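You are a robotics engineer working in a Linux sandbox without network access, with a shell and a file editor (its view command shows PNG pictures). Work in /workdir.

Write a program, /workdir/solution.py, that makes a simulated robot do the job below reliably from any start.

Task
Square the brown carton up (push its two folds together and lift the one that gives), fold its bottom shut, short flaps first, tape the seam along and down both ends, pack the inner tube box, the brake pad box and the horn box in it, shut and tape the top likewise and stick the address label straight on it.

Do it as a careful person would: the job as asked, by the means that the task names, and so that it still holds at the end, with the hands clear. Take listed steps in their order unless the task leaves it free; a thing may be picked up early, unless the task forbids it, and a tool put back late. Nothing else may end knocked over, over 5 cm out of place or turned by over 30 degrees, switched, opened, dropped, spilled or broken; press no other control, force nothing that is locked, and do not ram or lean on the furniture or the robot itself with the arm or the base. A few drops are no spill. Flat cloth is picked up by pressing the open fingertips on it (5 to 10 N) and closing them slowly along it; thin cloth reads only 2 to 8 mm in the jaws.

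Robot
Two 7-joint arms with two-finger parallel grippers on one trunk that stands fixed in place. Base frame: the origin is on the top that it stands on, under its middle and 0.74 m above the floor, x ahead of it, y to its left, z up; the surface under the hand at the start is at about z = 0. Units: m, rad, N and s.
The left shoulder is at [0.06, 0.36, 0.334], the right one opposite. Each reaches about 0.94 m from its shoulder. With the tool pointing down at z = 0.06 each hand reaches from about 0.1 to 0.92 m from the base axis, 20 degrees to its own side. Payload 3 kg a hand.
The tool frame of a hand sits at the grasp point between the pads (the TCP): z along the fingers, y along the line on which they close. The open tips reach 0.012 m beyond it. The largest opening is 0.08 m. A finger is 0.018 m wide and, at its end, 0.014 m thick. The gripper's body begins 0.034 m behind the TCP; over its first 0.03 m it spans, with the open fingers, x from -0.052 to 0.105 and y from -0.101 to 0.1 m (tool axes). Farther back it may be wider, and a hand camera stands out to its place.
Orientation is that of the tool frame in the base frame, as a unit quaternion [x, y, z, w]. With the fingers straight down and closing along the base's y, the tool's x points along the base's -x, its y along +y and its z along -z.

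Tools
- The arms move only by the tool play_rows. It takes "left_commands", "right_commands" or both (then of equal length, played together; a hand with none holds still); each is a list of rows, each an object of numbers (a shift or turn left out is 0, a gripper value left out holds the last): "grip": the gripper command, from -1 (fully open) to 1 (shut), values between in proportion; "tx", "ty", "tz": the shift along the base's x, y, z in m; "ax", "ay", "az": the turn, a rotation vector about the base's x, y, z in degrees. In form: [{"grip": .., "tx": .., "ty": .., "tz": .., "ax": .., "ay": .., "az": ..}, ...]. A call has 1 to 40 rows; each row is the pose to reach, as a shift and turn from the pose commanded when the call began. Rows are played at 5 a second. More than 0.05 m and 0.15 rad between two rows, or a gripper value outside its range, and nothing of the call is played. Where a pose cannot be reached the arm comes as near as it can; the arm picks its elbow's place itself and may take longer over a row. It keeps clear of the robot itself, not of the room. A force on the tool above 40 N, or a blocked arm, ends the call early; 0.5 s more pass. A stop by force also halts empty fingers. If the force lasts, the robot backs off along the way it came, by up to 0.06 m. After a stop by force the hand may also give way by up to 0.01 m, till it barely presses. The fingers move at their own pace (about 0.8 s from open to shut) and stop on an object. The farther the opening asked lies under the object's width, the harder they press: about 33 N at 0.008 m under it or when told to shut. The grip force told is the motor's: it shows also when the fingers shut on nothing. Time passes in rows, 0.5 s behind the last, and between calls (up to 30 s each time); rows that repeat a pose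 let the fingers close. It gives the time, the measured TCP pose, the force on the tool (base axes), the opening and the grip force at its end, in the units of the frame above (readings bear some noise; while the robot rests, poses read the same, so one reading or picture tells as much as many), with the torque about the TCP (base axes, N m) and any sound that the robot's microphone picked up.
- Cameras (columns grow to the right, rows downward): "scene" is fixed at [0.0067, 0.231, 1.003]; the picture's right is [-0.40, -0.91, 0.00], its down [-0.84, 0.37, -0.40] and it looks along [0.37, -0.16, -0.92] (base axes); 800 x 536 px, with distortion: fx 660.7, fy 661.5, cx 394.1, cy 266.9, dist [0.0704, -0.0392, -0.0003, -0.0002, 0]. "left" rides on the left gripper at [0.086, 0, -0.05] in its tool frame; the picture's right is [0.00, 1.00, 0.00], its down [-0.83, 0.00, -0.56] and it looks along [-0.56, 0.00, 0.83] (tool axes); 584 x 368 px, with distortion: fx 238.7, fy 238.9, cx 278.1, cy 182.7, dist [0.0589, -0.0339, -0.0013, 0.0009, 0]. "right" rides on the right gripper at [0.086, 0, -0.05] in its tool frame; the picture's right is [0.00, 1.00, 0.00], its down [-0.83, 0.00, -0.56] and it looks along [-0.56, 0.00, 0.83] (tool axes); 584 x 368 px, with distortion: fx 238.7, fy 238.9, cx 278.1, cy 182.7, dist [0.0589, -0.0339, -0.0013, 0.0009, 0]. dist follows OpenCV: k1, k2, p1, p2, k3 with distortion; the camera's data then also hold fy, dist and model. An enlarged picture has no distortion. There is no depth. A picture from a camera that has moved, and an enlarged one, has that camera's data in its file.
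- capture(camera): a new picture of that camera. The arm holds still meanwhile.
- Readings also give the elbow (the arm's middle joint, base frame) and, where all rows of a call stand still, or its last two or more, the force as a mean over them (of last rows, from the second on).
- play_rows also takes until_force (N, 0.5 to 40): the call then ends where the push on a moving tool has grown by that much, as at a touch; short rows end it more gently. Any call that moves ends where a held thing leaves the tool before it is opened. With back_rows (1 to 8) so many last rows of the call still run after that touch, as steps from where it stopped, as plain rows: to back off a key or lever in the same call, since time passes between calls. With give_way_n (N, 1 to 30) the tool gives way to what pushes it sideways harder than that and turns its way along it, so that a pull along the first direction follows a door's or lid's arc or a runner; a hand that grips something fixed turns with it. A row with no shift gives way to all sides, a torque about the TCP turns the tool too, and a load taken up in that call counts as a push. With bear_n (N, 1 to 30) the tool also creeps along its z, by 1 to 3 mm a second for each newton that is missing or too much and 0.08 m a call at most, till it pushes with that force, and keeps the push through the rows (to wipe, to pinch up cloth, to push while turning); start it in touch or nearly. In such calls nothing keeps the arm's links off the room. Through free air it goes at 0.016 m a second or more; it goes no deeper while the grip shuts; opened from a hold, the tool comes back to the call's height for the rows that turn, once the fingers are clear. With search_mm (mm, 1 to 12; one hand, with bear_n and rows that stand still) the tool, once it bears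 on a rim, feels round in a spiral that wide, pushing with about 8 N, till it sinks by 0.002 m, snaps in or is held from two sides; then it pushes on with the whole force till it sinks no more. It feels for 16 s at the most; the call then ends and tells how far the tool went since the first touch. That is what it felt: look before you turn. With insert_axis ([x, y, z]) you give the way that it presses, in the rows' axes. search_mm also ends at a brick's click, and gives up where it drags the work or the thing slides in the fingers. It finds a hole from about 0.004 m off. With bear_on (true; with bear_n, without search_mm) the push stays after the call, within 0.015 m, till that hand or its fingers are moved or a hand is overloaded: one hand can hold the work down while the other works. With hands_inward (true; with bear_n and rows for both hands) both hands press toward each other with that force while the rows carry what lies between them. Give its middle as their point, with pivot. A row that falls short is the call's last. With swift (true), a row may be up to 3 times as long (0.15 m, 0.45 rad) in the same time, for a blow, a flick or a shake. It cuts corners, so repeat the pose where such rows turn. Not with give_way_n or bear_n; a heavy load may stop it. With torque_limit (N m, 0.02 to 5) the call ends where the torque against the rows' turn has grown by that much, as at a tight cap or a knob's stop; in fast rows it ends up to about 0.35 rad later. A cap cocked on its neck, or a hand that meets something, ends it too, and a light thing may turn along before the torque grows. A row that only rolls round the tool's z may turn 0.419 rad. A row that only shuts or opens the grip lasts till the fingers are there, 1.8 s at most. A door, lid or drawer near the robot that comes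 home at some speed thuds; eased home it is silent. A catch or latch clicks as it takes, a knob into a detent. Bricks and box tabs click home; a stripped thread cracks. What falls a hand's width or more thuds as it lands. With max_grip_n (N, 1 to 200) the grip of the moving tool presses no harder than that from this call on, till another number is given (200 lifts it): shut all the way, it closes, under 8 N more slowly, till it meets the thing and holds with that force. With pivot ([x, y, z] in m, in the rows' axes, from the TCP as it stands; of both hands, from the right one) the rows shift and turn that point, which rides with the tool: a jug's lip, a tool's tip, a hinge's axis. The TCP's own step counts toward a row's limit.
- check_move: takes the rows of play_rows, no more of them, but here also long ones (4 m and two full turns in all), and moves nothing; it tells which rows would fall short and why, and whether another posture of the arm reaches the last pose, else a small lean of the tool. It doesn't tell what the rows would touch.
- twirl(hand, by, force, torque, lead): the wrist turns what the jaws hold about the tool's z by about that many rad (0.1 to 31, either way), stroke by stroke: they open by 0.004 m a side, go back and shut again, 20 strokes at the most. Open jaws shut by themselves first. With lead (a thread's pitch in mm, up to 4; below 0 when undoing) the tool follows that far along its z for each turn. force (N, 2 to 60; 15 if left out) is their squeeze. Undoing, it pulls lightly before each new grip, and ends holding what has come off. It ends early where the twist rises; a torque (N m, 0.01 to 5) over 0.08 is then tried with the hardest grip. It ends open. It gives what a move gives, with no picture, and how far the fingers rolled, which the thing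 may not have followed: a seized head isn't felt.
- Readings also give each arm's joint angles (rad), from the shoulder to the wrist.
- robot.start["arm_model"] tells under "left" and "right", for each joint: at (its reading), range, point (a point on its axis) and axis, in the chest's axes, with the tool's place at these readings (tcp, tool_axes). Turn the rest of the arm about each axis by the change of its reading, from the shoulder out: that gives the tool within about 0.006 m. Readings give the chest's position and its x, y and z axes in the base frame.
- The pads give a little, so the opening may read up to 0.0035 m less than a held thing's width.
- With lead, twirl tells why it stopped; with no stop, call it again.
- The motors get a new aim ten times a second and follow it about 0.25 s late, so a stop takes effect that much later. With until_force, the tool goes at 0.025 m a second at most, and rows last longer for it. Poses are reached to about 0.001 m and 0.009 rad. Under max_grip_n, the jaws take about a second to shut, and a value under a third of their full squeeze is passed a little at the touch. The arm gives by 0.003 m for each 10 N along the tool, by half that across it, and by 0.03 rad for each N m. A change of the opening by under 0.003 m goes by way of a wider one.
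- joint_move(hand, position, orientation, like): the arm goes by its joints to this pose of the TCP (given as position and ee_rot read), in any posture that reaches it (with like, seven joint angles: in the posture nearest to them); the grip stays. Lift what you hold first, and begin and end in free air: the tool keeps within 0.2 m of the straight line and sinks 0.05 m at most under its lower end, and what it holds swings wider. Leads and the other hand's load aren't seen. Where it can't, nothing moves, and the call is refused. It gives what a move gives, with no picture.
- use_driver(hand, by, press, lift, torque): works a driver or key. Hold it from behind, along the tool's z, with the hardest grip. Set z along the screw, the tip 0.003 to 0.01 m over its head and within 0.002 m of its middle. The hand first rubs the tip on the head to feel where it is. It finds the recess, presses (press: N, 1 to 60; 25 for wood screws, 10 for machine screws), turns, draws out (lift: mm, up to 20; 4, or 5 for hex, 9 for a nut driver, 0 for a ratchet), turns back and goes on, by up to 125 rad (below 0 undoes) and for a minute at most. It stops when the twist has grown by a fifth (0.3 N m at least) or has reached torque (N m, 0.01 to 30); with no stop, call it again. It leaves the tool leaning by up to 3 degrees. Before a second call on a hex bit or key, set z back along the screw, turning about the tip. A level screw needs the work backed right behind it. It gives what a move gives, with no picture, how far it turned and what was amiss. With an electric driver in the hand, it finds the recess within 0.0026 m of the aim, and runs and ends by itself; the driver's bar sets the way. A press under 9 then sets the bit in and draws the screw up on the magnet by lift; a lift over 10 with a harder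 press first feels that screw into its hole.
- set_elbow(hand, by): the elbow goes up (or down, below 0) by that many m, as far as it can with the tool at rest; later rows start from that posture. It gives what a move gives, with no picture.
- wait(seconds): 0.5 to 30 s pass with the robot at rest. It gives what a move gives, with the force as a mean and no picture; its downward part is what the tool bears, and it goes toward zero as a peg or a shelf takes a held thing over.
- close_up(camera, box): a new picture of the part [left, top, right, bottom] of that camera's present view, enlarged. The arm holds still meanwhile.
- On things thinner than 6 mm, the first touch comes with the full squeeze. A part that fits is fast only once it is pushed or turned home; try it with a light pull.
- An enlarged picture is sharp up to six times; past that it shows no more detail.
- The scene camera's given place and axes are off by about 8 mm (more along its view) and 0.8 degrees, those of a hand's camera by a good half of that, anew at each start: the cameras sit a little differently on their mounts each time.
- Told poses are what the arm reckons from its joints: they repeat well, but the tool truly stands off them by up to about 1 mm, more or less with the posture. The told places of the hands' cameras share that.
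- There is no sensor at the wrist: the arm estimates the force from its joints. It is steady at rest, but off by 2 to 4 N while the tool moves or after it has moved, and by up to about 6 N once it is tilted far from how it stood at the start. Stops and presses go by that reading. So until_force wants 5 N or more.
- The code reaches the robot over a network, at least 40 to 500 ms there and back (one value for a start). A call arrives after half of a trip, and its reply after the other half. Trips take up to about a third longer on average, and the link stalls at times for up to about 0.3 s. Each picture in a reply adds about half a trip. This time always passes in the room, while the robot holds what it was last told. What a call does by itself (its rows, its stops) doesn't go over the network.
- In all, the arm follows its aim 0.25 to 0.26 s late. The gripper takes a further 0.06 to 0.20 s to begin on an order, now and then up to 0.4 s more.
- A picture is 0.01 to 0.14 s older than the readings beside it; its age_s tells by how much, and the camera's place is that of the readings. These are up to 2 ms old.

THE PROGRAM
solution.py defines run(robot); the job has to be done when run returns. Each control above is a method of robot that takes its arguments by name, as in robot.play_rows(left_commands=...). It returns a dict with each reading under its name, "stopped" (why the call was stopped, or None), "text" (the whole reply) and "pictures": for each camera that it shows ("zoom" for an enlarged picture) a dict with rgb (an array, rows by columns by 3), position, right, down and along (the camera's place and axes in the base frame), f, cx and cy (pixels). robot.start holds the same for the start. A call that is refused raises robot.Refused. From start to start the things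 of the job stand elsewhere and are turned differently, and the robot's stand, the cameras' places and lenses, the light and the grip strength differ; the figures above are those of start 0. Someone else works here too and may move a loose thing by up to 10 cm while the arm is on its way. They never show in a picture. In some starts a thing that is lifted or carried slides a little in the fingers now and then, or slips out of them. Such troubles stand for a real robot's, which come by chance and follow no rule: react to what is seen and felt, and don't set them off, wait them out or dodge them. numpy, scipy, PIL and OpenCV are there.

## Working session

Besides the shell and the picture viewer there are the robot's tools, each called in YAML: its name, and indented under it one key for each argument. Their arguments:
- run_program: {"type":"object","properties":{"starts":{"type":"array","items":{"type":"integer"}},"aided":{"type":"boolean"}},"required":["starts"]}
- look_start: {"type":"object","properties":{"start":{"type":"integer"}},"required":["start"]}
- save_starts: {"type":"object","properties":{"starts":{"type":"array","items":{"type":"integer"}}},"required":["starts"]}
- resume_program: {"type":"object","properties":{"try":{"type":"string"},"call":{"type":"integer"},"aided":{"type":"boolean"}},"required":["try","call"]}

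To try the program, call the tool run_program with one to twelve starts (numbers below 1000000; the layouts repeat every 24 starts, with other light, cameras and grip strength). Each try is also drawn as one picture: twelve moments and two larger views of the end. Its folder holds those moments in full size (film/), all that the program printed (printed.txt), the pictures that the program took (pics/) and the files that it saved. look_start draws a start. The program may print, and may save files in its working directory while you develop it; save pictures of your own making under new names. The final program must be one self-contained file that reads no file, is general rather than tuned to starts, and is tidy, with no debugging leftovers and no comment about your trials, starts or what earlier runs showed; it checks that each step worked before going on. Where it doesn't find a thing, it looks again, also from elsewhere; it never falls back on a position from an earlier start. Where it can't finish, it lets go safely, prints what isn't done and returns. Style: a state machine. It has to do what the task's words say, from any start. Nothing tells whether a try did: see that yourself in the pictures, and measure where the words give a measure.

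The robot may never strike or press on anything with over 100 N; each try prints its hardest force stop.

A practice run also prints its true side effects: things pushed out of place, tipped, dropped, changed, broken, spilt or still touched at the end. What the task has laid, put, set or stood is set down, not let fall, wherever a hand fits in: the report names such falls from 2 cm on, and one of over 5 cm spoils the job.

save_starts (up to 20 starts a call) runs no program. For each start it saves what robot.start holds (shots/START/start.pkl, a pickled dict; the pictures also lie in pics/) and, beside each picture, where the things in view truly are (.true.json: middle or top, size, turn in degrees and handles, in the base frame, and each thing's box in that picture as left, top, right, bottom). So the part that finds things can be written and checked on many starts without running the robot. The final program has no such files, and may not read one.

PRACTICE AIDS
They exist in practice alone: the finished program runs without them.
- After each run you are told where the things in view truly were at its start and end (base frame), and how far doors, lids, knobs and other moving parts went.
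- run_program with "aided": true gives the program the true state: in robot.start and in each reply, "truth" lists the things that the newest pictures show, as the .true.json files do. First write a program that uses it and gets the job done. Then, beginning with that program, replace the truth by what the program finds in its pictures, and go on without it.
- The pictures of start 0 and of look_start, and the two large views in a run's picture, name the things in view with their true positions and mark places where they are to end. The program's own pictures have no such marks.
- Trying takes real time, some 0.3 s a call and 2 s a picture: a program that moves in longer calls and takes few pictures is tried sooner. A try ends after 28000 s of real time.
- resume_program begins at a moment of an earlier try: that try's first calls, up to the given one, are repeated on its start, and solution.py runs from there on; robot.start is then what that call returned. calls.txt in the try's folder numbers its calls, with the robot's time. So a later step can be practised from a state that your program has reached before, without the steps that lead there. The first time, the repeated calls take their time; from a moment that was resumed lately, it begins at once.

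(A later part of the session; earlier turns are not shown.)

```bash
cd /workdir && wc -l src/*.py && ls runs | tail -15
```

```text
   158 src/core.py
   155 src/dev.py
    32 src/devbase.py
   276 src/eye.py
   628 src/job.py
   236 src/kin.py
   200 src/look.py
   237 src/nav.py
   342 src/plans.py
   139 src/things.py
  2403 total
062_start6
063_start15
064_start15
065_start15
065_start16
065_start19
065_start20
065_start22
065_start23
065_start3
065_start31
065_start35
065_start41
065_start5
065_start6
```

```bash
cd /workdir && cat src/job.py | sed -n 1,520p
```

```text
SPOT = vec(0.274, 0, 0)
WORK_ZONE = np.stack(np.meshgrid(np.arange(0.15, 0.43, 0.02), np.arange(-0.225, 0.22, 0.02), 0.02), -1).reshape(-1, 3)
NOTHING = np.zeros((0, 3))
# The angles that the flaps are bent to, and those at which they come to rest.
SPREAD = {"long": (106, -53), "short": (120, -62)}
OVERFOLD = ((132, 68), (122, 59))
# The seconds for which a fold is held, so that its crease sets.
CREASING = 5
# The roller's press, which alone keeps the carton from following the tape while the left hand changes its hold.
ROLLER_PRESS = 16
# The push at which open fingers stop on their way down round a thing.
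TOUCH = 15
# The legs of a drag; it meets the thing slowly.
DRAGGING = (2, 0.025), (3, 0.003), (5, 0.008), (6, 0.025)
# The state to go back to when one has failed, if not the same.
RETRY = {"square": "make_room", "tape": "fold_long", "check_tape": "fold_long"}
MOST_STEPS, MOST_FAILURES = 90, 5


def room_to(blocks, points):
    return min(block.distance(points).min() for block in blocks)


def hand_points(plan):
    finger = np.concatenate([FINGER_SKIN, FINGER_SKIN @ MIRROR, HAND_SKIN])
    return np.concatenate([pose.p + finger @ pose.R.T for path in plan.values() for pose in path])


class Handler(Looker):
    """The ways of handling things that several steps share."""

    def __init__(self, robot):
        super().__init__(robot)
        self.held, self.holding = {}, {}
        self.gun_home = self.handle_seen = None

    def begin(self, name, options, need=0.0, **limits):
        """Go to the start of the best plan for work on a thing, and make sure that the thing is still there."""
        plan = self.approach(options, need, **limits)
        self.confirm(name, list(plan))
        return plan

    def begin_on_carton(self, options, whole=False, **limits):
        instead = {"carton": self.carton.body() if whole else None}
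        return self.begin("carton", options, -0.005, touching=("carton",), instead=instead, **limits)

    def follow(self, plan, *legs):
        """Play a plan in legs: the waypoint that each ends before, the length of its steps, the seconds to stay."""
        first = 1
        for last, step, *stay in legs:
            paths = {h: path[first:last] for h, path in plan.items() if path[first:last]}
            self.go(**paths, step=step, spin=min(0.13, 7 * step), hold=1)
            if stay:
                self.wait(*stay)
            first = last

    def expect(self, carton, *others):
        """Look whether the carton is now as expected, or like one of the others."""
        self.note("carton", carton)
        return self.find("carton", others=others)

    def centre(self, spot=SPOT, within=0.012):
        """Shift the carton to the spot, square to the robot, if it is not there."""
        carton, goal = self.carton, self.carton.aligned(spot)
        if (np.abs([*(carton.p - goal.p)[:2], carton.yaw - goal.yaw]) > within * vec(1, 2, 6)).any():
            awkward = self.choose(shift_plans(carton, goal), ("carton",), {"carton": None}, 0.006)[0] < 0.005
            plan = self.begin_on_carton(shift_plans(carton, goal, awkward), tries=64, enough=0.015 if awkward else 0.025)
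            self.follow(plan, (2, 0.02), (3, 0.006), (-1, 0.008), (None, 0.03))
            self.expect(goal, carton)

    def crowds(self, name):
        return room_to(self.things[name].blocks(name).values(), WORK_ZONE) < 0.004

    def grasp(self, hand, name, load, widths):
        self.grip(hand, SHUT)
        if not widths[0] < self.width(hand) < widths[1]:
            self.grip(hand, OPEN)
            raise Trouble("the fingers missed the " + name)
        thing, pose = self.things[name], self.aim[hand]
        self.held[hand], self.load[hand] = name, load
        self.holding[hand] = Pose((pose.p - thing.p) @ thing.R, thing.R.T @ pose.R)
        self.forget(name)

    def holds(self, hand):
        if self.width(hand) < 0.008:
            raise Trouble("the %s has slipped out" % self.held[hand])

    def release(self, hand, grip):
        self.holds(hand)
        self.grip(hand, grip)
        self.load[hand] = []
        del self.held[hand]

    def pick_box(self, name, grasps, hands=HANDS):
        """Pick a box up; gives the hand."""
        thing = self.things[name]
        (hand, path), = self.begin(name, pick_plans(thing, grasps, hands), touching=(name,), tries=250, enough=0.015).items()
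        self.go(**{hand: path[1:]}, step=0.015, hold=1, until_force=TOUCH)
        self.grasp(hand, name, BOX_LOAD, (0.024, 0.076))
        self.go(**{hand: [pose.moved(0) for pose in path[1::-1]]}, step=0.02)
        self.holds(hand)
        return hand

    def packable(self, name, thing, margin):
        """Whether a box that stands like this can be picked up when its turn comes, with the open carton at the spot."""
        instead = dict.fromkeys(list(PACKING)[:list(PACKING).index(name) + 1])
        if self.carton.end == 0:
            flaps = {kind: rest for kind, (_, rest) in SPREAD.items()}
            instead["carton"] = Carton(SPOT + 0.015 * Y, UPRIGHT).folded(**flaps).block()
        plans = pick_plans(thing, [(0, PACKING[name][3], 0)])
        return self.choose(plans, instead=instead, enough=margin + 0.001)[0] > margin

    def free_places(self, name, keep_clear, spacing):
        """Places on the bare table for a box, the nearest first."""
        box = self.things[name]
        grid = np.stack(np.meshgrid(np.arange(0.12, 0.67, 0.025), np.arange(-0.7, 0.72, 0.025), box.p[2]), -1).reshape(-1, 3)
        for hand in HANDS:
            grid = grid[np.linalg.norm((grid - SHOULDER[hand])[:, :2], axis=1) > 0.25]
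        for block in self.gun_home.blocks("gun").values():
            grid = grid[np.min([block.distance(grid + d * Y) for d in (0, 0.06, 0.12, 0.18)], 0) > 0.09]
        others = [block for key, block in self.blocks.items() if key not in ("leaflet", "carton")]
        for p in sorted(grid[self.blocks["leaflet"].distance(grid) > 0.13], key=lambda p: np.linalg.norm(p - box.p)):
            for yaw in (0, 90, 45, 135):
                place = box.placed(p, turn(Z, rad(yaw)))
                points = place.points()
                if place.block().distance(keep_clear).min() > 0.02 and room_to(others, points) > spacing and self.on_table(points):
                    yield place

    def set_box_down(self, hand, keep_clear):
        """Set the held box on a free place from which it can be packed; failing that, within the other hand's reach."""
        name, hold = self.held[hand], self.holding[hand]
        for clear, spacing, suits in ((keep_clear, 0.045, lambda place: self.packable(name, place, 0.018)),
                                      (keep_clear, 0.025, lambda place: self.packable(name, place, 0.012)),
                                      (keep_clear, 0.025, lambda place: self.packable(name, place, 0.007)),
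                                      (self.carton.points(), 0.045, lambda place: self.ease(place, (other(hand),), 12) > 0.014)):
            for place in self.free_places(name, clear, spacing):
                poses = [hold.on(place.p + 0.001 * Z, turn(Z, end) @ place.R) for end in (0, math.pi)]
                room, plan, tracks = self.choose([{hand: lifted(hand, pose)[::-1] + [pose]} for pose in poses], enough=0.016)
                if room > 0.015 and suits(place):
                    self.enter(plan, tracks)
                    self.move(**{hand: plan[hand][1:]}, step=0.012, hold=1)
                    self.release(hand, OPEN)
                    self.note(name, place)
                    return self.go(**{hand: plan[hand][1::-1]}, step=0.02)
        raise Trouble("there is no free place for the " + name)

    def ease(self, box, hands, tries=60):
        """The room that these hands have to pick a box up."""
        own = {name: None for name in BOXES if self.things[name] is box}
        return self.choose(pick_plans(box, any_grasps(box), hands), instead=own, enough=0.015, tries=tries)[0]

    def draw_out(self, name):
        """Slide a box by its top to where a grasp fits, away from the nearer arm's base."""
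        box = self.things[name]
        out = min((box.p - shoulder for shoulder in SHOULDER.values()), key=np.linalg.norm)
        self.forget(name)
        goals = [box.placed(box.p + far * heading(way), box.R) for far in (0.04, 0.07, 0.1) for way in range(0, 360, 30)
                 if heading(way) @ out > -0.02]
        goals = [goal for goal in goals if self.on_table(goal.points())
                 and room_to(self.blocks.values(), np.linspace(box.points(), goal.points(), 4)) > 0.008]
        goal = max([box] + goals, key=lambda goal: self.ease(goal, HANDS, 40))
        self.note(name, box)
        if goal is not box:
            spots = [vec(along * box.size[0], 0, box.p[2] - 0.002) for along in (0, 0.28, -0.28)]
            plans = drag_plans(box, goal, spots, SHUT, (0, 20, -20, 40, -30))
            self.follow(self.begin(name, plans, touching=(name,), tries=len(plans), enough=0.015), *DRAGGING)
            self.note(name, goal)
        return self.find(name, ("left",))

    def move_box(self, names, keep_clear):
        """Move the one of these boxes that is the easiest to get at."""
        name = max(names, key=lambda name: self.ease(self.things[name], HANDS))
        box = self.find(name, ("left",))
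        if self.ease(box, HANDS, 250) < 0.011:
            box = self.draw_out(name)
        hands = HANDS[:1] if self.ease(box, HANDS[:1], 24) > 0.014 else HANDS
        self.set_box_down(self.pick_box(name, any_grasps(box), hands), keep_clear)

    def gun_in_reach(self, gun, margin, idle=HOLDING):
        """Whether the right hand can pick the gun up from there while the left one holds the carton."""
        instead = {**gun.blocks("gun"), "carton": None}
        return self.choose([{"right": gun_path(gun)}], gun.solids, instead, margin + 0.001, idle=idle)[0] > margin

    def fetch_gun(self, hand):
        gun = self.things["gun"]
        path = self.begin("gun", [{hand: gun_path(gun)}], -0.005, touching=gun.solids)[hand]
        self.go(**{hand: path[1]}, step=0.02, hold=1, until_force=TOUCH)
        self.grasp(hand, "gun", gun_load(), (0.012, 0.028))
        self.handle_seen = self.handle_width(hand)
        self.go(**{hand: path[2]}, step=0.01)
        self.go(**{hand: path[3:]}, step=0.02)
        return self.gun_grip(hand)

    def gun_grip(self, hand):
        """The hand's pose on the held gun, whose head may sink between the pads; the load follows it."""
        self.holds(hand)
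        grown = 1 - self.handle_seen / max(self.handle_width(hand), 0.001)
        if grown < -0.3:
            raise Trouble("the gun has turned in the fingers")
        sunk = np.interp(grown, (-0.3, 0, 0.38, 0.56, 0.76), (-16, 0, 20.5, 26.3, 33))
        grip = Pose(GRIP.p, turn(Y, -rad(sunk)) @ GRIP.R)
        self.load[hand] = gun_load(grip)
        return grip

    def gun_places(self, keep_clear):
        """Free places for the gun that leave these points clear, those nearest to its first place first."""
        shifts = itertools.product(np.arange(-0.024, 0.13, 0.012), np.arange(0.024, -0.25, -0.012))
        taken = np.concatenate([thing.points() for name, thing in self.things.items() if name != "gun"] + [keep_clear])
        for shift in sorted(shifts, key=np.linalg.norm):
            place = self.gun_home.varied((*shift, 0))
            if room_to(place.blocks("gun").values(), taken) > 0.012 and self.on_table(place.points()):
                yield place

    def astray(self, gun):
        """How far the gun is from its own place; a turn counts too."""
        middles = [thing.at(-0.14, 0.05, 0) for thing in (gun, self.gun_home)]
        return max(np.linalg.norm(middles[0] - middles[1]), 0.1 * np.linalg.norm(rotvec(gun.R @ self.gun_home.R.T)))

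    def home_places(self):
        return list(itertools.takewhile(lambda place: self.astray(place) < 0.035, self.gun_places(NOTHING)))

    def lay_gun(self, hand, keep_clear=None):
        """Lay the gun down in its own place; failing that, or with points to keep clear, where it is easy to pick up."""
        idle = PARKED if keep_clear is None or hand == "left" else HOLDING
        easy = (place for place in self.gun_places(NOTHING if keep_clear is None else keep_clear)
                if self.gun_in_reach(place, 0.014, idle))
        for group in (self.home_places() if keep_clear is None else [], easy, easy, easy):
            places = list(itertools.islice(group, 25))
            plans = gun_down_plans(hand, places)
            room, plan, tracks = self.choose(plans, enough=0.012, tries=25)
            if room > 0.004:
                self.enter(plan, tracks)
                self.follow(plan, (3, 0.015))
                self.move(**{hand: plan[hand][3]}, step=0.006, hold=1)
                self.release(hand, OPEN)
                self.note("gun", places[plans.index(plan)])
                return self.go(**{hand: plan[hand][4]})
        raise Trouble("there is no free place for the gun")

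    def park_gun(self, keep_clear):
        """Where the gun lies too near the right arm's base, the left hand first brings it within reach."""
        hand = "right" if self.gun_in_reach(self.find("gun", ("right",)), 0.004, PARKED) else "left"
        self.fetch_gun(hand)
        self.lay_gun(hand, keep_clear if hand == "right" else NOTHING)

    def make_way(self, plans_for, xs, enough=0.01):
        """Shift the carton to one of these distances from the robot if the plans that come next lack room where it is."""
        def room(carton):
            return self.choose(plans_for(carton), ("carton",), {"carton": None}, enough, 20)[0]

        if room(self.carton) < enough:
            best = max((self.carton.aligned(x * X) for x in xs), key=room)
            if room(best) > room(self.carton) + 0.002:
                self.centre(best.p, 0.004)

    def hold_carton(self):
        """The left hand holds the carton down behind the gun."""
        u, plans = self.carton.along, []
        for tilt, camera in itertools.product((0, 15), (u, -u)):
            press = touch(self.carton.top(-0.06), Z, lean(-u, tilt, camera), OPEN)
            plans.append({"left": [raised(press, height) for height in (0.07, 0.01, -0.004)]})
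        plan = self.approach(plans, -0.005, instead={"carton": self.carton.body()})
        self.follow(plan, (2, 0.02))
        self.move(left=plan["left"][2], step=0.003, hold=1)

    def flaps_shut(self, hands, *others):
        """Whether both long flaps are seen to be shut, and not sprung back."""
        shut = self.carton.folded(short=90, long=90)
        self.note("carton", shut)
        sprung = [shut.folded(long=pair) for pair in ((48, 90), (90, 48), (48, 48))]
        return self.find("carton", hands, [*sprung, *others]).pair("long").min() > 75

    def lift(self, hand, height=0.09):
        self.busy.discard(hand)
        return self.move(**{hand: self.aim[hand].moved(height * Z)}, step=0.02)


class Job(Handler):
    """The state machine: each state does one step, checks it and gives the name of the next."""

    def __init__(self, robot):
        super().__init__(robot)
        self.to_pack = list(PACKING)
        self.lost = []
        self.stuck = None

    def survey(self):
        self.blocks = {"leaflet": solid((0.53, -0.4, 0), (0.75, 0.3, 0.27)), "things": solid((0, -0.6, 0), (0.65, 0.8, 0.1))}
        self.go(**{h: self.aim[h].moved(max(0.01, 0.38 - self.aim[h].p[2]) * Z, OPEN) for h in HANDS})
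        self.survey_table()
        self.gun_home = self.things["gun"]
        return "make_room"

    def squaring_places(self):
        """Places for the flat carton, the cheapest first, each with a plan, the points to be clear and what is on them."""
        carton, movable = self.carton, {"gun": 0.5, **dict.fromkeys(BOXES, 0.12)}
        places = [carton.resting((x, y, 0), LYING) for x in (0.33, 0.315, 0.345, 0.3)
                  for y in np.arange(-0.18, 0.17, 0.015)]
        places += [carton] * bool(0.3 < carton.p[0] < 0.37 and abs(carton.yaw + math.pi / 2) < 0.12)
        crowding = {name for name in movable if self.crowds(name)}
        crowding |= {name for name in BOXES if not self.packable(name, self.things[name], 0.006)}
        crowding |= set() if self.gun_in_reach(self.things["gun"], 0.009) else {"gun"}
        found = []
        for place in places:
            dragged = [stage.points() for stage in carton.between(place, 3)[1:] if place is not carton]
            for cost, shift, plan in square_plans(place):
                points = np.concatenate([hand_points({h: path[2:-2:2] for h, path in plan.items()}),
                                         overfolded(place, shift).points()] + dragged)
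                blocking = crowding | {name for name, thing in self.things.items()
                                       if name != "carton" and room_to(thing.blocks(name).values(), points) < 0.007}
                if all(name in movable for name in blocking):
                    cost += sum(movable[name] for name in blocking) + 0.5 * abs(place.p[1] + 0.08 - shift)
                    cost += (place is not carton) * (0.1 + 0.5 * np.linalg.norm(place.p - carton.p))
                    found.append((cost + abs(place.p[0] - 0.335), place, plan, points, sorted(blocking)))
        return [entry[1:] for entry in sorted(found, key=lambda entry: entry[0])]

    def make_room(self):
        """Move what is in the way, and bring the flat carton to where both folds can be reached."""
        if self.carton.corner > 10:
            return "square"
        for place, plan, points, blocking in self.squaring_places():
            gone = {key: None for name in blocking + ["carton"] for key in self.things[name].blocks(name)}
            keep_clear = np.concatenate([points, WORK_ZONE])
            if self.choose([plan], instead=gone)[0] > 0.008 and ("gun" not in blocking or any(self.gun_places(keep_clear))):
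                break
        else:
            raise Trouble("there is no room to square the carton up")
        boxes = [name for name in blocking if name in BOXES]
        if boxes:
            self.move_box(boxes, keep_clear)
        elif blocking:
            self.park_gun(keep_clear)
        elif place is not self.carton:
            spots = [vec(along, across, 0.0058 - place.p[2]) for along in (0, 0.07, -0.07) for across in (0, 0.07)]
            self.follow(self.begin_on_carton(drag_plans(self.carton, place, spots, OPEN), tries=200), *DRAGGING)
            if np.linalg.norm(self.expect(place, self.carton).p - place.p) > 0.015:
                raise Trouble("the flat carton did not follow the fingers")
            return "square"
        return "make_room" if blocking else "square"

    def square(self):
        carton = self.carton
        others = [block for name, block in self.blocks.items() if name != "carton"]
        options = sorted(square_plans(carton), key=lambda o: o[0] + 0.5 * abs(carton.p[1] + 0.08 - o[1]))
        options = [option for option in options if room_to(others, overfolded(carton, option[1]).points()) > 0.002]
        plan = self.begin_on_carton([plan for _, _, plan in options], enough=0.015)
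        shift = next(shift for _, shift, option in options if option is plan)
        self.follow(plan, (2, 0.03), (3, 0.01), (4, 0.003))
        if min(self.force("left") @ -carton.along, self.force("right") @ carton.along) < 3 and carton.corner < 10:
            raise Trouble("the fingers missed the folds")
        lifted = len(plan["left"])
        self.follow({h: path[3:] for h, path in plan.items()}, (lifted - 4, 0.006), (lifted - 3, 0.03),
                    (lifted + 1, 0.006, CREASING), (None, 0.015))
        middle = carton.p + (shift - 0.08 * math.cos(rad(carton.corner))) * carton.along
        others = [Carton(middle + 0.08 * math.cos(rad(a)) * carton.along, carton.R, a) for a in (FLAT, 20, 45, 65)]
        if self.expect(Carton(middle, carton.R, 86), *others).corner < 78:
            raise Trouble("the carton did not stay square")
        return "invert"

    def quarter_turn(self, R, places, leans):
        def ways(start):
            return [(goal, plan) for goal in (start.resting(x * X, R) for x in places)
                    for plan in turn_plans(start, goal, leans)]

        self.make_way(lambda carton: [plan for _, plan in ways(carton)], (0.33, 0.3, SPOT[0]), 0.002)
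        start, options = self.carton, ways(self.carton)
        plan = self.begin_on_carton([plan for _, plan in options], tries=20, enough=0.02)
        self.follow(plan, (2, 0.02), (3, 0.006), (4, 0.01), (-6, 0.02), (-2, 0.007), (-1, 0.008), (None, 0.03))
        self.turned(next(goal for goal, option in options if option is plan), start)

    def turned(self, goal, start):
        if abs(self.expect(goal, start).R[2] @ goal.R[2]) < 0.9:
            raise Trouble("the carton did not turn over")

    def invert(self):
        if not self.carton.standing:
            self.quarter_turn(INVERTED, SPOT[:1], (0, 10, 20, -10))
        return "spread_long"

    def spread(self, kind):
        till, rest = SPREAD[kind]
        plan = self.begin_on_carton(spread_plans(self.carton, kind, till), whole=True)
        self.follow(plan, (2, 0.02), (9, 0.005, CREASING), (None, 0.015))
        if self.expect(self.carton.folded(**{kind: rest}), self.carton).pair(kind).max() > rest + 15:
            raise Trouble("the %s flaps did not stay open" % kind)

    def spread_long(self):
        self.centre()
        self.spread("long")
        return "spread_short" if self.carton.end and self.to_pack else "fold_short"

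    def spread_short(self):
        self.centre()
        self.spread("short")
        return "pack"

    def fold_short(self):
        self.centre(within=0.025)
        till, rest = OVERFOLD[self.carton.end]
        plan = self.begin_on_carton(short_plans(self.carton, till), whole=True)
        self.follow(plan, (2, 0.02), (-2, 0.005, CREASING), (None, 0.02))
        if self.expect(self.carton.folded(short=rest), self.carton).pair("short").min() < 40:
            raise Trouble("the short flaps did not stay in")
        return "fold_long"

    def fold_long(self):
        if self.crowds("gun") or not self.gun_in_reach(self.things["gun"], 0.004):
            self.park_gun(WORK_ZONE)
            return "fold_long"
        self.centre()
        self.make_way(lambda carton: [{"right": tape_path(carton)}], (0.262, 0.25))
        carton = self.carton
        limits = dict(touching=("carton",), instead={"carton": carton.body()})
        gun_ways = [self.choose([{"right": path}], GUN.solids, limits["instead"], shared=7, idle=HOLDING)[2]
                    for path in (gun_path(self.things["gun"]), tape_path(carton))]
        if not all(gun_ways):
            raise Trouble("the gun is out of reach")
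        later = {"left": swept("right", np.concatenate([way["right"][:10] for way in gun_ways]), gun_load())}
        near = self.choose(near_plans(carton), later=later, **limits)[2]
        plan = self.begin_on_carton(far_plans(carton), whole=True, later={"right": near and swept("left", near["left"])})
        self.follow(plan, (2, 0.01), (11, 0.004), (None, 0.025))
        self.busy = {"right"}
        plan = self.approach(near_plans(carton), -0.005, later=later, **limits)
        self.follow(plan, (2, 0.02), (-3, 0.004), (-1, 0.01), (None, 0.003))
        self.note("carton", carton.folded(short=90, long=90))
        self.busy = {"left"}
        self.go(right=self.aim["right"].moved(0.08 * Z + 0.04 * X), step=0.02)
        if not self.flaps_shut(("right",), carton.folded(short=90)):
            raise Trouble("the long flaps did not close")
        return "tape"

    def bring_gun(self, grip):
        """Carry the gun to the carton's left end; gives the hand's pose on it as it is there."""
        for _ in range(3):
            self.approach([{"right": tape_path(self.carton, grip)}], -0.015, shared=10, instead={"carton": self.carton.body()})
            before, grip = grip, self.gun_grip("right")
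            if stride(before, grip) < 0.6:
                return grip
        raise Trouble("the gun keeps turning in the fingers")

    def start_tape(self, grip, give):
        """Stick the tape to the left end wall and roll it up and onto the top; corrects the grip by what is felt."""
        legs = tape_legs(self.carton, grip, give)
        self.go(right=legs["come"], step=0.02, hold=3)
        free, self.heard = self.force("right"), ""
        for deeper in np.outer((0, 0.002, 0.004, 0.007, 0.011), self.carton.along):
            self.go(right=legs["stick"][0].moved(deeper), step=0.005, hold=3)
            if "rip" in self.heard:
                break
        else:
            raise Trouble("the tape did not take hold")
        self.go(right=[pose.moved(deeper) for pose in legs["climb"]] + legs["round"], step=0.008)
        for _ in range(6):
            self.go(right=tape_legs(self.carton, grip)["press"], step=0.004, hold=3)
            excess = self.force("right")[2] - free[2] - ROLLER_PRESS
            if abs(excess) < 4:
                return self.go(right=tape_legs(self.carton, grip)["start"], step=0.008)
            grip.p[0] -= excess / 4500
        raise Trouble("the roller does not bear on the carton")

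    def tape(self):
        self.find("gun", ("right",))
        grip = self.bring_gun(self.fetch_gun("right"))
        give = np.interp(self.reply["right_grip_force"], (21, 28, 40), (0.011, 0.007, 0.001))
        self.start_tape(grip, give)
        legs = tape_legs(self.carton, grip, give)
        self.busy = {"right"}
        self.lift("left")
        self.park("left")
        self.go(right=legs["cross"], step=0.01, spin=0.05, hold=2)
        self.hold_carton()
        self.go(right=legs["descend"], step=0.006, spin=0.05, hold=1)
        self.heard = ""
        self.go(right=legs["cut"], step=0.008, spin=0.04, hold=1)
        if "snap" not in self.heard:
            self.go(right=legs["cut again"], step=0.002, spin=0.03, hold=2)
        self.go(right=legs["leave"], step=0.015)
        if "snap" not in self.heard:
            raise Trouble("the tape was not cut")
        self.lift("left")
        self.busy = set()
        self.lay_gun("right", None if self.carton.end else WORK_ZONE)
        return "check_tape"

    def check_tape(self):
        if not self.flaps_shut(HANDS):
            raise Trouble("the flaps have come open")
        if not all(self.taped(hand) for hand in HANDS):
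            raise Trouble("the tape does not cover the seam and both ends")
        return "label" if self.carton.end else "lay_down"

    def lay_down(self):
        if self.carton.standing and not self.carton.end:
            self.centre()
            self.quarter_turn(ON_BACK, (0.29, 0.31), (70, 80, 60))
        return "stand_up"

    def stand_up(self):
        if self.carton.standing:
            return "spread_long" if self.carton.end else "lay_down"
        self.make_way(lambda carton: tip_plans(carton, carton.resting(SPOT, UPRIGHT)), (0.29, 0.262, 0.25))
        start, goal = self.carton, self.carton.resting(SPOT, UPRIGHT)
        self.follow(self.begin_on_carton(tip_plans(start, goal)), (3, 0.015), (-2, 0.01), (None, 0.025))
        self.turned(goal, start)
        return "spread_long"

    def pack(self):
        self.centre(within=0.03)
        name = self.to_pack[0]
        if not self.packable(name, self.find(name, ("left",)), 0.003):
            self.move_box([name], WORK_ZONE)
            return "pack"
        hand = self.pick_box(name, [(0, PACKING[name][3], 0)])
        plan = self.begin("carton", pack_plans(self.carton, name, self.things[name], hand), -0.005, instead={"carton": None})
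        self.follow(plan, (2, 0.025), (3, 0.01))
        self.release(hand, gap(self.width(hand) + 0.01))
        self.go(**{hand: plan[hand][1]}, step=0.01)
        self.go(**{hand: plan[hand][0]})
```

```bash
cd /workdir && cat src/job.py | sed -n 520,630p; cat src/core.py
```

```text
        self.go(**{hand: plan[hand][0]})
        self.find("carton")
        if not self.in_carton(name):
            raise Trouble("the %s is not in the carton" % name)
        self.to_pack.pop(0)
        return "pack" if self.to_pack else "fold_short"

    def label(self):
        self.centre(within=0.025)
        label, carton = self.find("label", ("left",)), self.carton
        scooping = dict(touching=label.solids, enough=0.015)
        laying = dict(touching=("carton",), instead={"carton": carton.body()}, enough=0.015)
        hand, face = max(itertools.product(HANDS, (1, -1)), key=lambda way: min(
            self.choose(scoop_plans(label, *way), **scooping)[0], self.choose(lay_plans(carton, *way), **laying)[0]))
        plan = self.begin("label", scoop_plans(label, hand, face), -0.005, **scooping)
        self.follow(plan, (2, 0.02), (8, 0.004), (9, 0.005), (None, 0.02))
        self.load[hand] = [(0, 0, z, 0.04) for z in (0.03, 0.08)]
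        plan = self.approach(lay_plans(carton, hand, face), -0.005, **laying)
        self.follow(plan, (5, 0.005), (6, 0.02), (7, 0.003), (10, 0.005), (None, 0.02))
        self.load[hand] = []
        across = (plan[hand][0].p - carton.p) @ carton.across
        self.stuck = self.find_stuck(LABEL.placed(carton.top(0, across, 0.001), turn(Z, carton.yaw + math.pi / 2)))
        return "press_label"

    def press_label(self):
        label = self.stuck
        plan = self.approach(press_plans(label), -0.005, touching=("carton",))
        self.follow(plan, (2, 0.02), (-1, 0.004), (None, 0.03))
        skew = math.degrees(self.find_stuck(label).yaw - self.find("carton").yaw) - 90
        if abs(skew) > 8:
            print("The label is %.0f degrees off straight." % abs(skew))
        return "put_back"

    def put_back(self):
        """Bring the gun back to its own place, from which the carton may have to give way; it may take both hands."""
        gun = self.find("gun", ("right",))
        if self.astray(gun) < 0.043:
            return "finish"
        self.centre(vec(0.29, max(self.gun_home.at(*GRIP.p)[1] + 0.27, self.carton.p[1]), 0))
        self.forget("gun")
        hand = max(HANDS[::-1], key=lambda h: min(self.choose(gun_down_plans(h, places), enough=0.008, tries=25)[0]
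                                                  for places in (self.home_places(), [gun])))
        self.note("gun", gun)
        self.fetch_gun(hand)
        self.lay_gun(hand)
        if self.astray(self.things["gun"]) > self.astray(gun) - 0.005:
            raise Trouble("the gun does not get back to its place")
        return "put_back"

    def finish(self):
        for hand in HANDS:
            self.park(hand)
        return "done"

    def recover(self):
        """Get the hands clear, look for what they have lost, put down what they hold, and look at the carton anew."""
        for hand in HANDS:
            if hand in self.held and self.width(hand) < 0.008:
                name, pose = self.held.pop(hand), self.pose(hand)
                thing, R = self.things[name], pose.R @ self.holding[hand].R.T
                p = pose.p - R @ self.holding[hand].p
                self.note(name, thing.placed((*p[:2], thing.p[2]), turn(Z, math.atan2(R[1, 0], R[0, 0]))))
                self.lost.append(name)
            if hand not in self.held:
                self.load[hand] = []
                self.grip(hand, gap(self.width(hand) + 0.02))
        self.busy = set()
        heights = {h: np.interp(self.aim[h].p[2], (0.1, 0.2, 0.4, 0.5), (0.18, 0.1, 0.09, 0)) for h in HANDS}
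        self.move(**{h: self.aim[h].moved(heights[h] * Z) for h in HANDS}, step=0.02)
        try:
            if self.things:
                block = self.carton.block()
                self.blocks["carton"] = Block(block.p, block.R, block.size + 0.1)
                self.find("carton", [h for h in HANDS if h not in self.held], self.carton.mishaps())
        finally:
            for hand, name in list(self.held.items()):
                if name == "gun":
                    self.lay_gun(hand, WORK_ZONE)
                else:
                    self.set_box_down(hand, WORK_ZONE)
        while self.lost:
            name = self.lost.pop()
            self.find(name, others=self.things[name].mishaps())

    def step(self, state):
        return getattr(self, state)()

    def run(self, state="survey"):
        failures, shaken = collections.Counter(), False
        for _ in range(MOST_STEPS):
            try:
                if shaken:
                    self.recover()
                failures[state], state, shaken = 0, self.step(state), False
            except (Trouble, self.robot.Refused) as trouble:
                print("%s: %s" % (state, trouble))
                failures[state] += 1
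                if failures[state] >= MOST_FAILURES:
                    break
                state, shaken = RETRY.get(state, state), True
            if state == "done":
                return
        with contextlib.suppress(Trouble, self.robot.Refused):
            self.recover()
        print("Not done: the step %s and those after it." % state)


def run(robot):
    Job(robot).run()
import collections
import contextlib
import copy
import itertools
import math

import cv2
import numpy as np
from scipy.ndimage import map_coordinates
from scipy.spatial.transform import Rotation as Rot

X, Y, Z = np.eye(3)
HANDS = ("left", "right")
OPEN, SHUT = -1.0, 1.0
rad = math.radians


def vec(*a):
    return np.array(a, float)


def unit(v):
    v = np.asarray(v, float)
    return v / np.linalg.norm(v)


def turn(axis, angle):
    return Rot.from_rotvec(unit(axis) * angle).as_matrix()


def rotvec(R):
    return Rot.from_matrix(R).as_rotvec()


def tool(z, x):
    """Tool axes with the fingers along z and the camera's side toward x."""
    z = unit(z)
    x = unit(np.asarray(x, float) - z * np.dot(x, z))
    return np.column_stack([x, np.cross(z, x), z])


def lean(side, tilt, x):
    """Axes of a tool that points down and leans by tilt degrees toward side."""
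    return tool(-Z * math.cos(rad(tilt)) - side * math.sin(rad(tilt)), x)


def heading(degrees):
    return vec(math.cos(rad(degrees)), math.sin(rad(degrees)), 0)


def gap(width):
    """The gripper command for this opening."""
    return float(np.clip(1 - width / 0.04, -1, 1))


class Pose:
    def __init__(self, p, R, grip=None):
        self.p, self.R, self.grip = np.array(p, float), np.array(R, float), grip

    def moved(self, d, grip=None):
        return Pose(self.p + d, self.R, grip)

    def on(self, p, R):
        """This pose, given in the frame (p, R), in the base frame."""
        return Pose(p + R @ self.p, R @ self.R, self.grip)

    def toward(self, other, t):
        R = Rot.from_rotvec(rotvec(other.R @ self.R.T) * t).as_matrix() @ self.R
        return Pose(self.p + (other.p - self.p) * t, R, other.grip)


CAM_AT = vec(0.086, 0, -0.05)
CAM_AXES = Rot.from_matrix(np.array([[0, 1, 0], [-0.827, 0, -0.5622], [-0.5622, 0, 0.827]]).T).as_matrix()


def view_pose(target, side, tilt, distance, high=0):
    """The tool pose from which the hand's camera sees target, high degrees above the picture's middle.

    The camera stands off the vertical through target by tilt degrees toward side.
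    """
    along, right = lean(side, tilt + high, side)[:, 2], np.cross(side, Z)
    R = np.column_stack([right, np.cross(along, right), along]) @ CAM_AXES.T
    return Pose(target - distance * lean(side, tilt, side)[:, 2] - R @ CAM_AT, R)


class Arms:
    """Both arms, commanded by poses in the base frame."""

    def __init__(self, robot):
        self.robot = robot
        self.reply = robot.start
        self.heard = ""
        self.aim = {h: self.pose(h) for h in HANDS}

    def pose(self, hand):
        return Pose(self.reply[hand + "_position"], Rot.from_quat(self.reply[hand + "_ee_rot"]).as_matrix())

    def force(self, hand):
        return np.array(self.reply[hand + "_wrist_force"])

    def width(self, hand):
        return self.reply[hand + "_width"]

    def joints(self, hand):
        return np.array(self.reply[hand + "_joint angles"])

    def sync(self, *hands):
        for h in hands or HANDS:
            self.aim[h] = self.pose(h)

    def rows(self, hand, poses):
        start, out = self.aim[hand], []
        for q in poses:
            row = dict(zip(("tx", "ty", "tz"), map(float, q.p - start.p)))
            row.update(zip(("ax", "ay", "az"), map(float, np.degrees(rotvec(q.R @ start.R.T)))))
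            if q.grip is not None:
                row["grip"] = float(q.grip)
            out.append(row)
        return out

    def play(self, paths, **options):
        """Play one pose a row; gives why it stopped, or None."""
        count = len(next(iter(paths.values())))
        for i in range(0, count, 40):
            args = {h + "_commands": self.rows(h, p[i:i + 40]) for h, p in paths.items()}
            self.reply = self.robot.play_rows(**args, **options)
            self.heard += str(self.reply.get("heard", ""))
            if self.reply["stopped"]:
                self.sync()
                return self.reply["stopped"]
            short = [key for key in self.reply if "out of reach" in key]
            if short:
                self.sync(*paths)
                return short[0]
            for h, p in paths.items():
                self.aim[h] = p[i:i + 40][-1]
        return None

    def move(self, step=0.04, spin=0.13, hold=0, left=None, right=None, **options):
        """Go through waypoints on straight lines, both hands in step."""
        ways = {h: w if isinstance(w, list) else [w] for h, w in (("left", left), ("right", right)) if w is not None}
        paths = dense({h: [self.aim[h]] + w for h, w in ways.items()}, step, spin)
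        paths = {h: p[1:] + p[-1:] * hold for h, p in paths.items()}
        return self.play(paths, **options)

    def grip(self, hand, value, **options):
        return self.play({hand: [self.aim[hand].moved(0, value)]}, **options)

    def wait(self, seconds):
        self.reply = self.robot.wait(seconds=seconds)

    def swing(self, hand, pose, like=None):
        args = dict(hand=hand, position=pose.p.tolist(), orientation=Rot.from_matrix(pose.R).as_quat().tolist())
        if like is not None:
            args["like"] = [float(a) for a in like]
        self.reply = self.robot.joint_move(**args)
        self.aim[hand] = self.pose(hand) if self.reply["stopped"] else Pose(pose.p, pose.R)
        return self.reply["stopped"]
```

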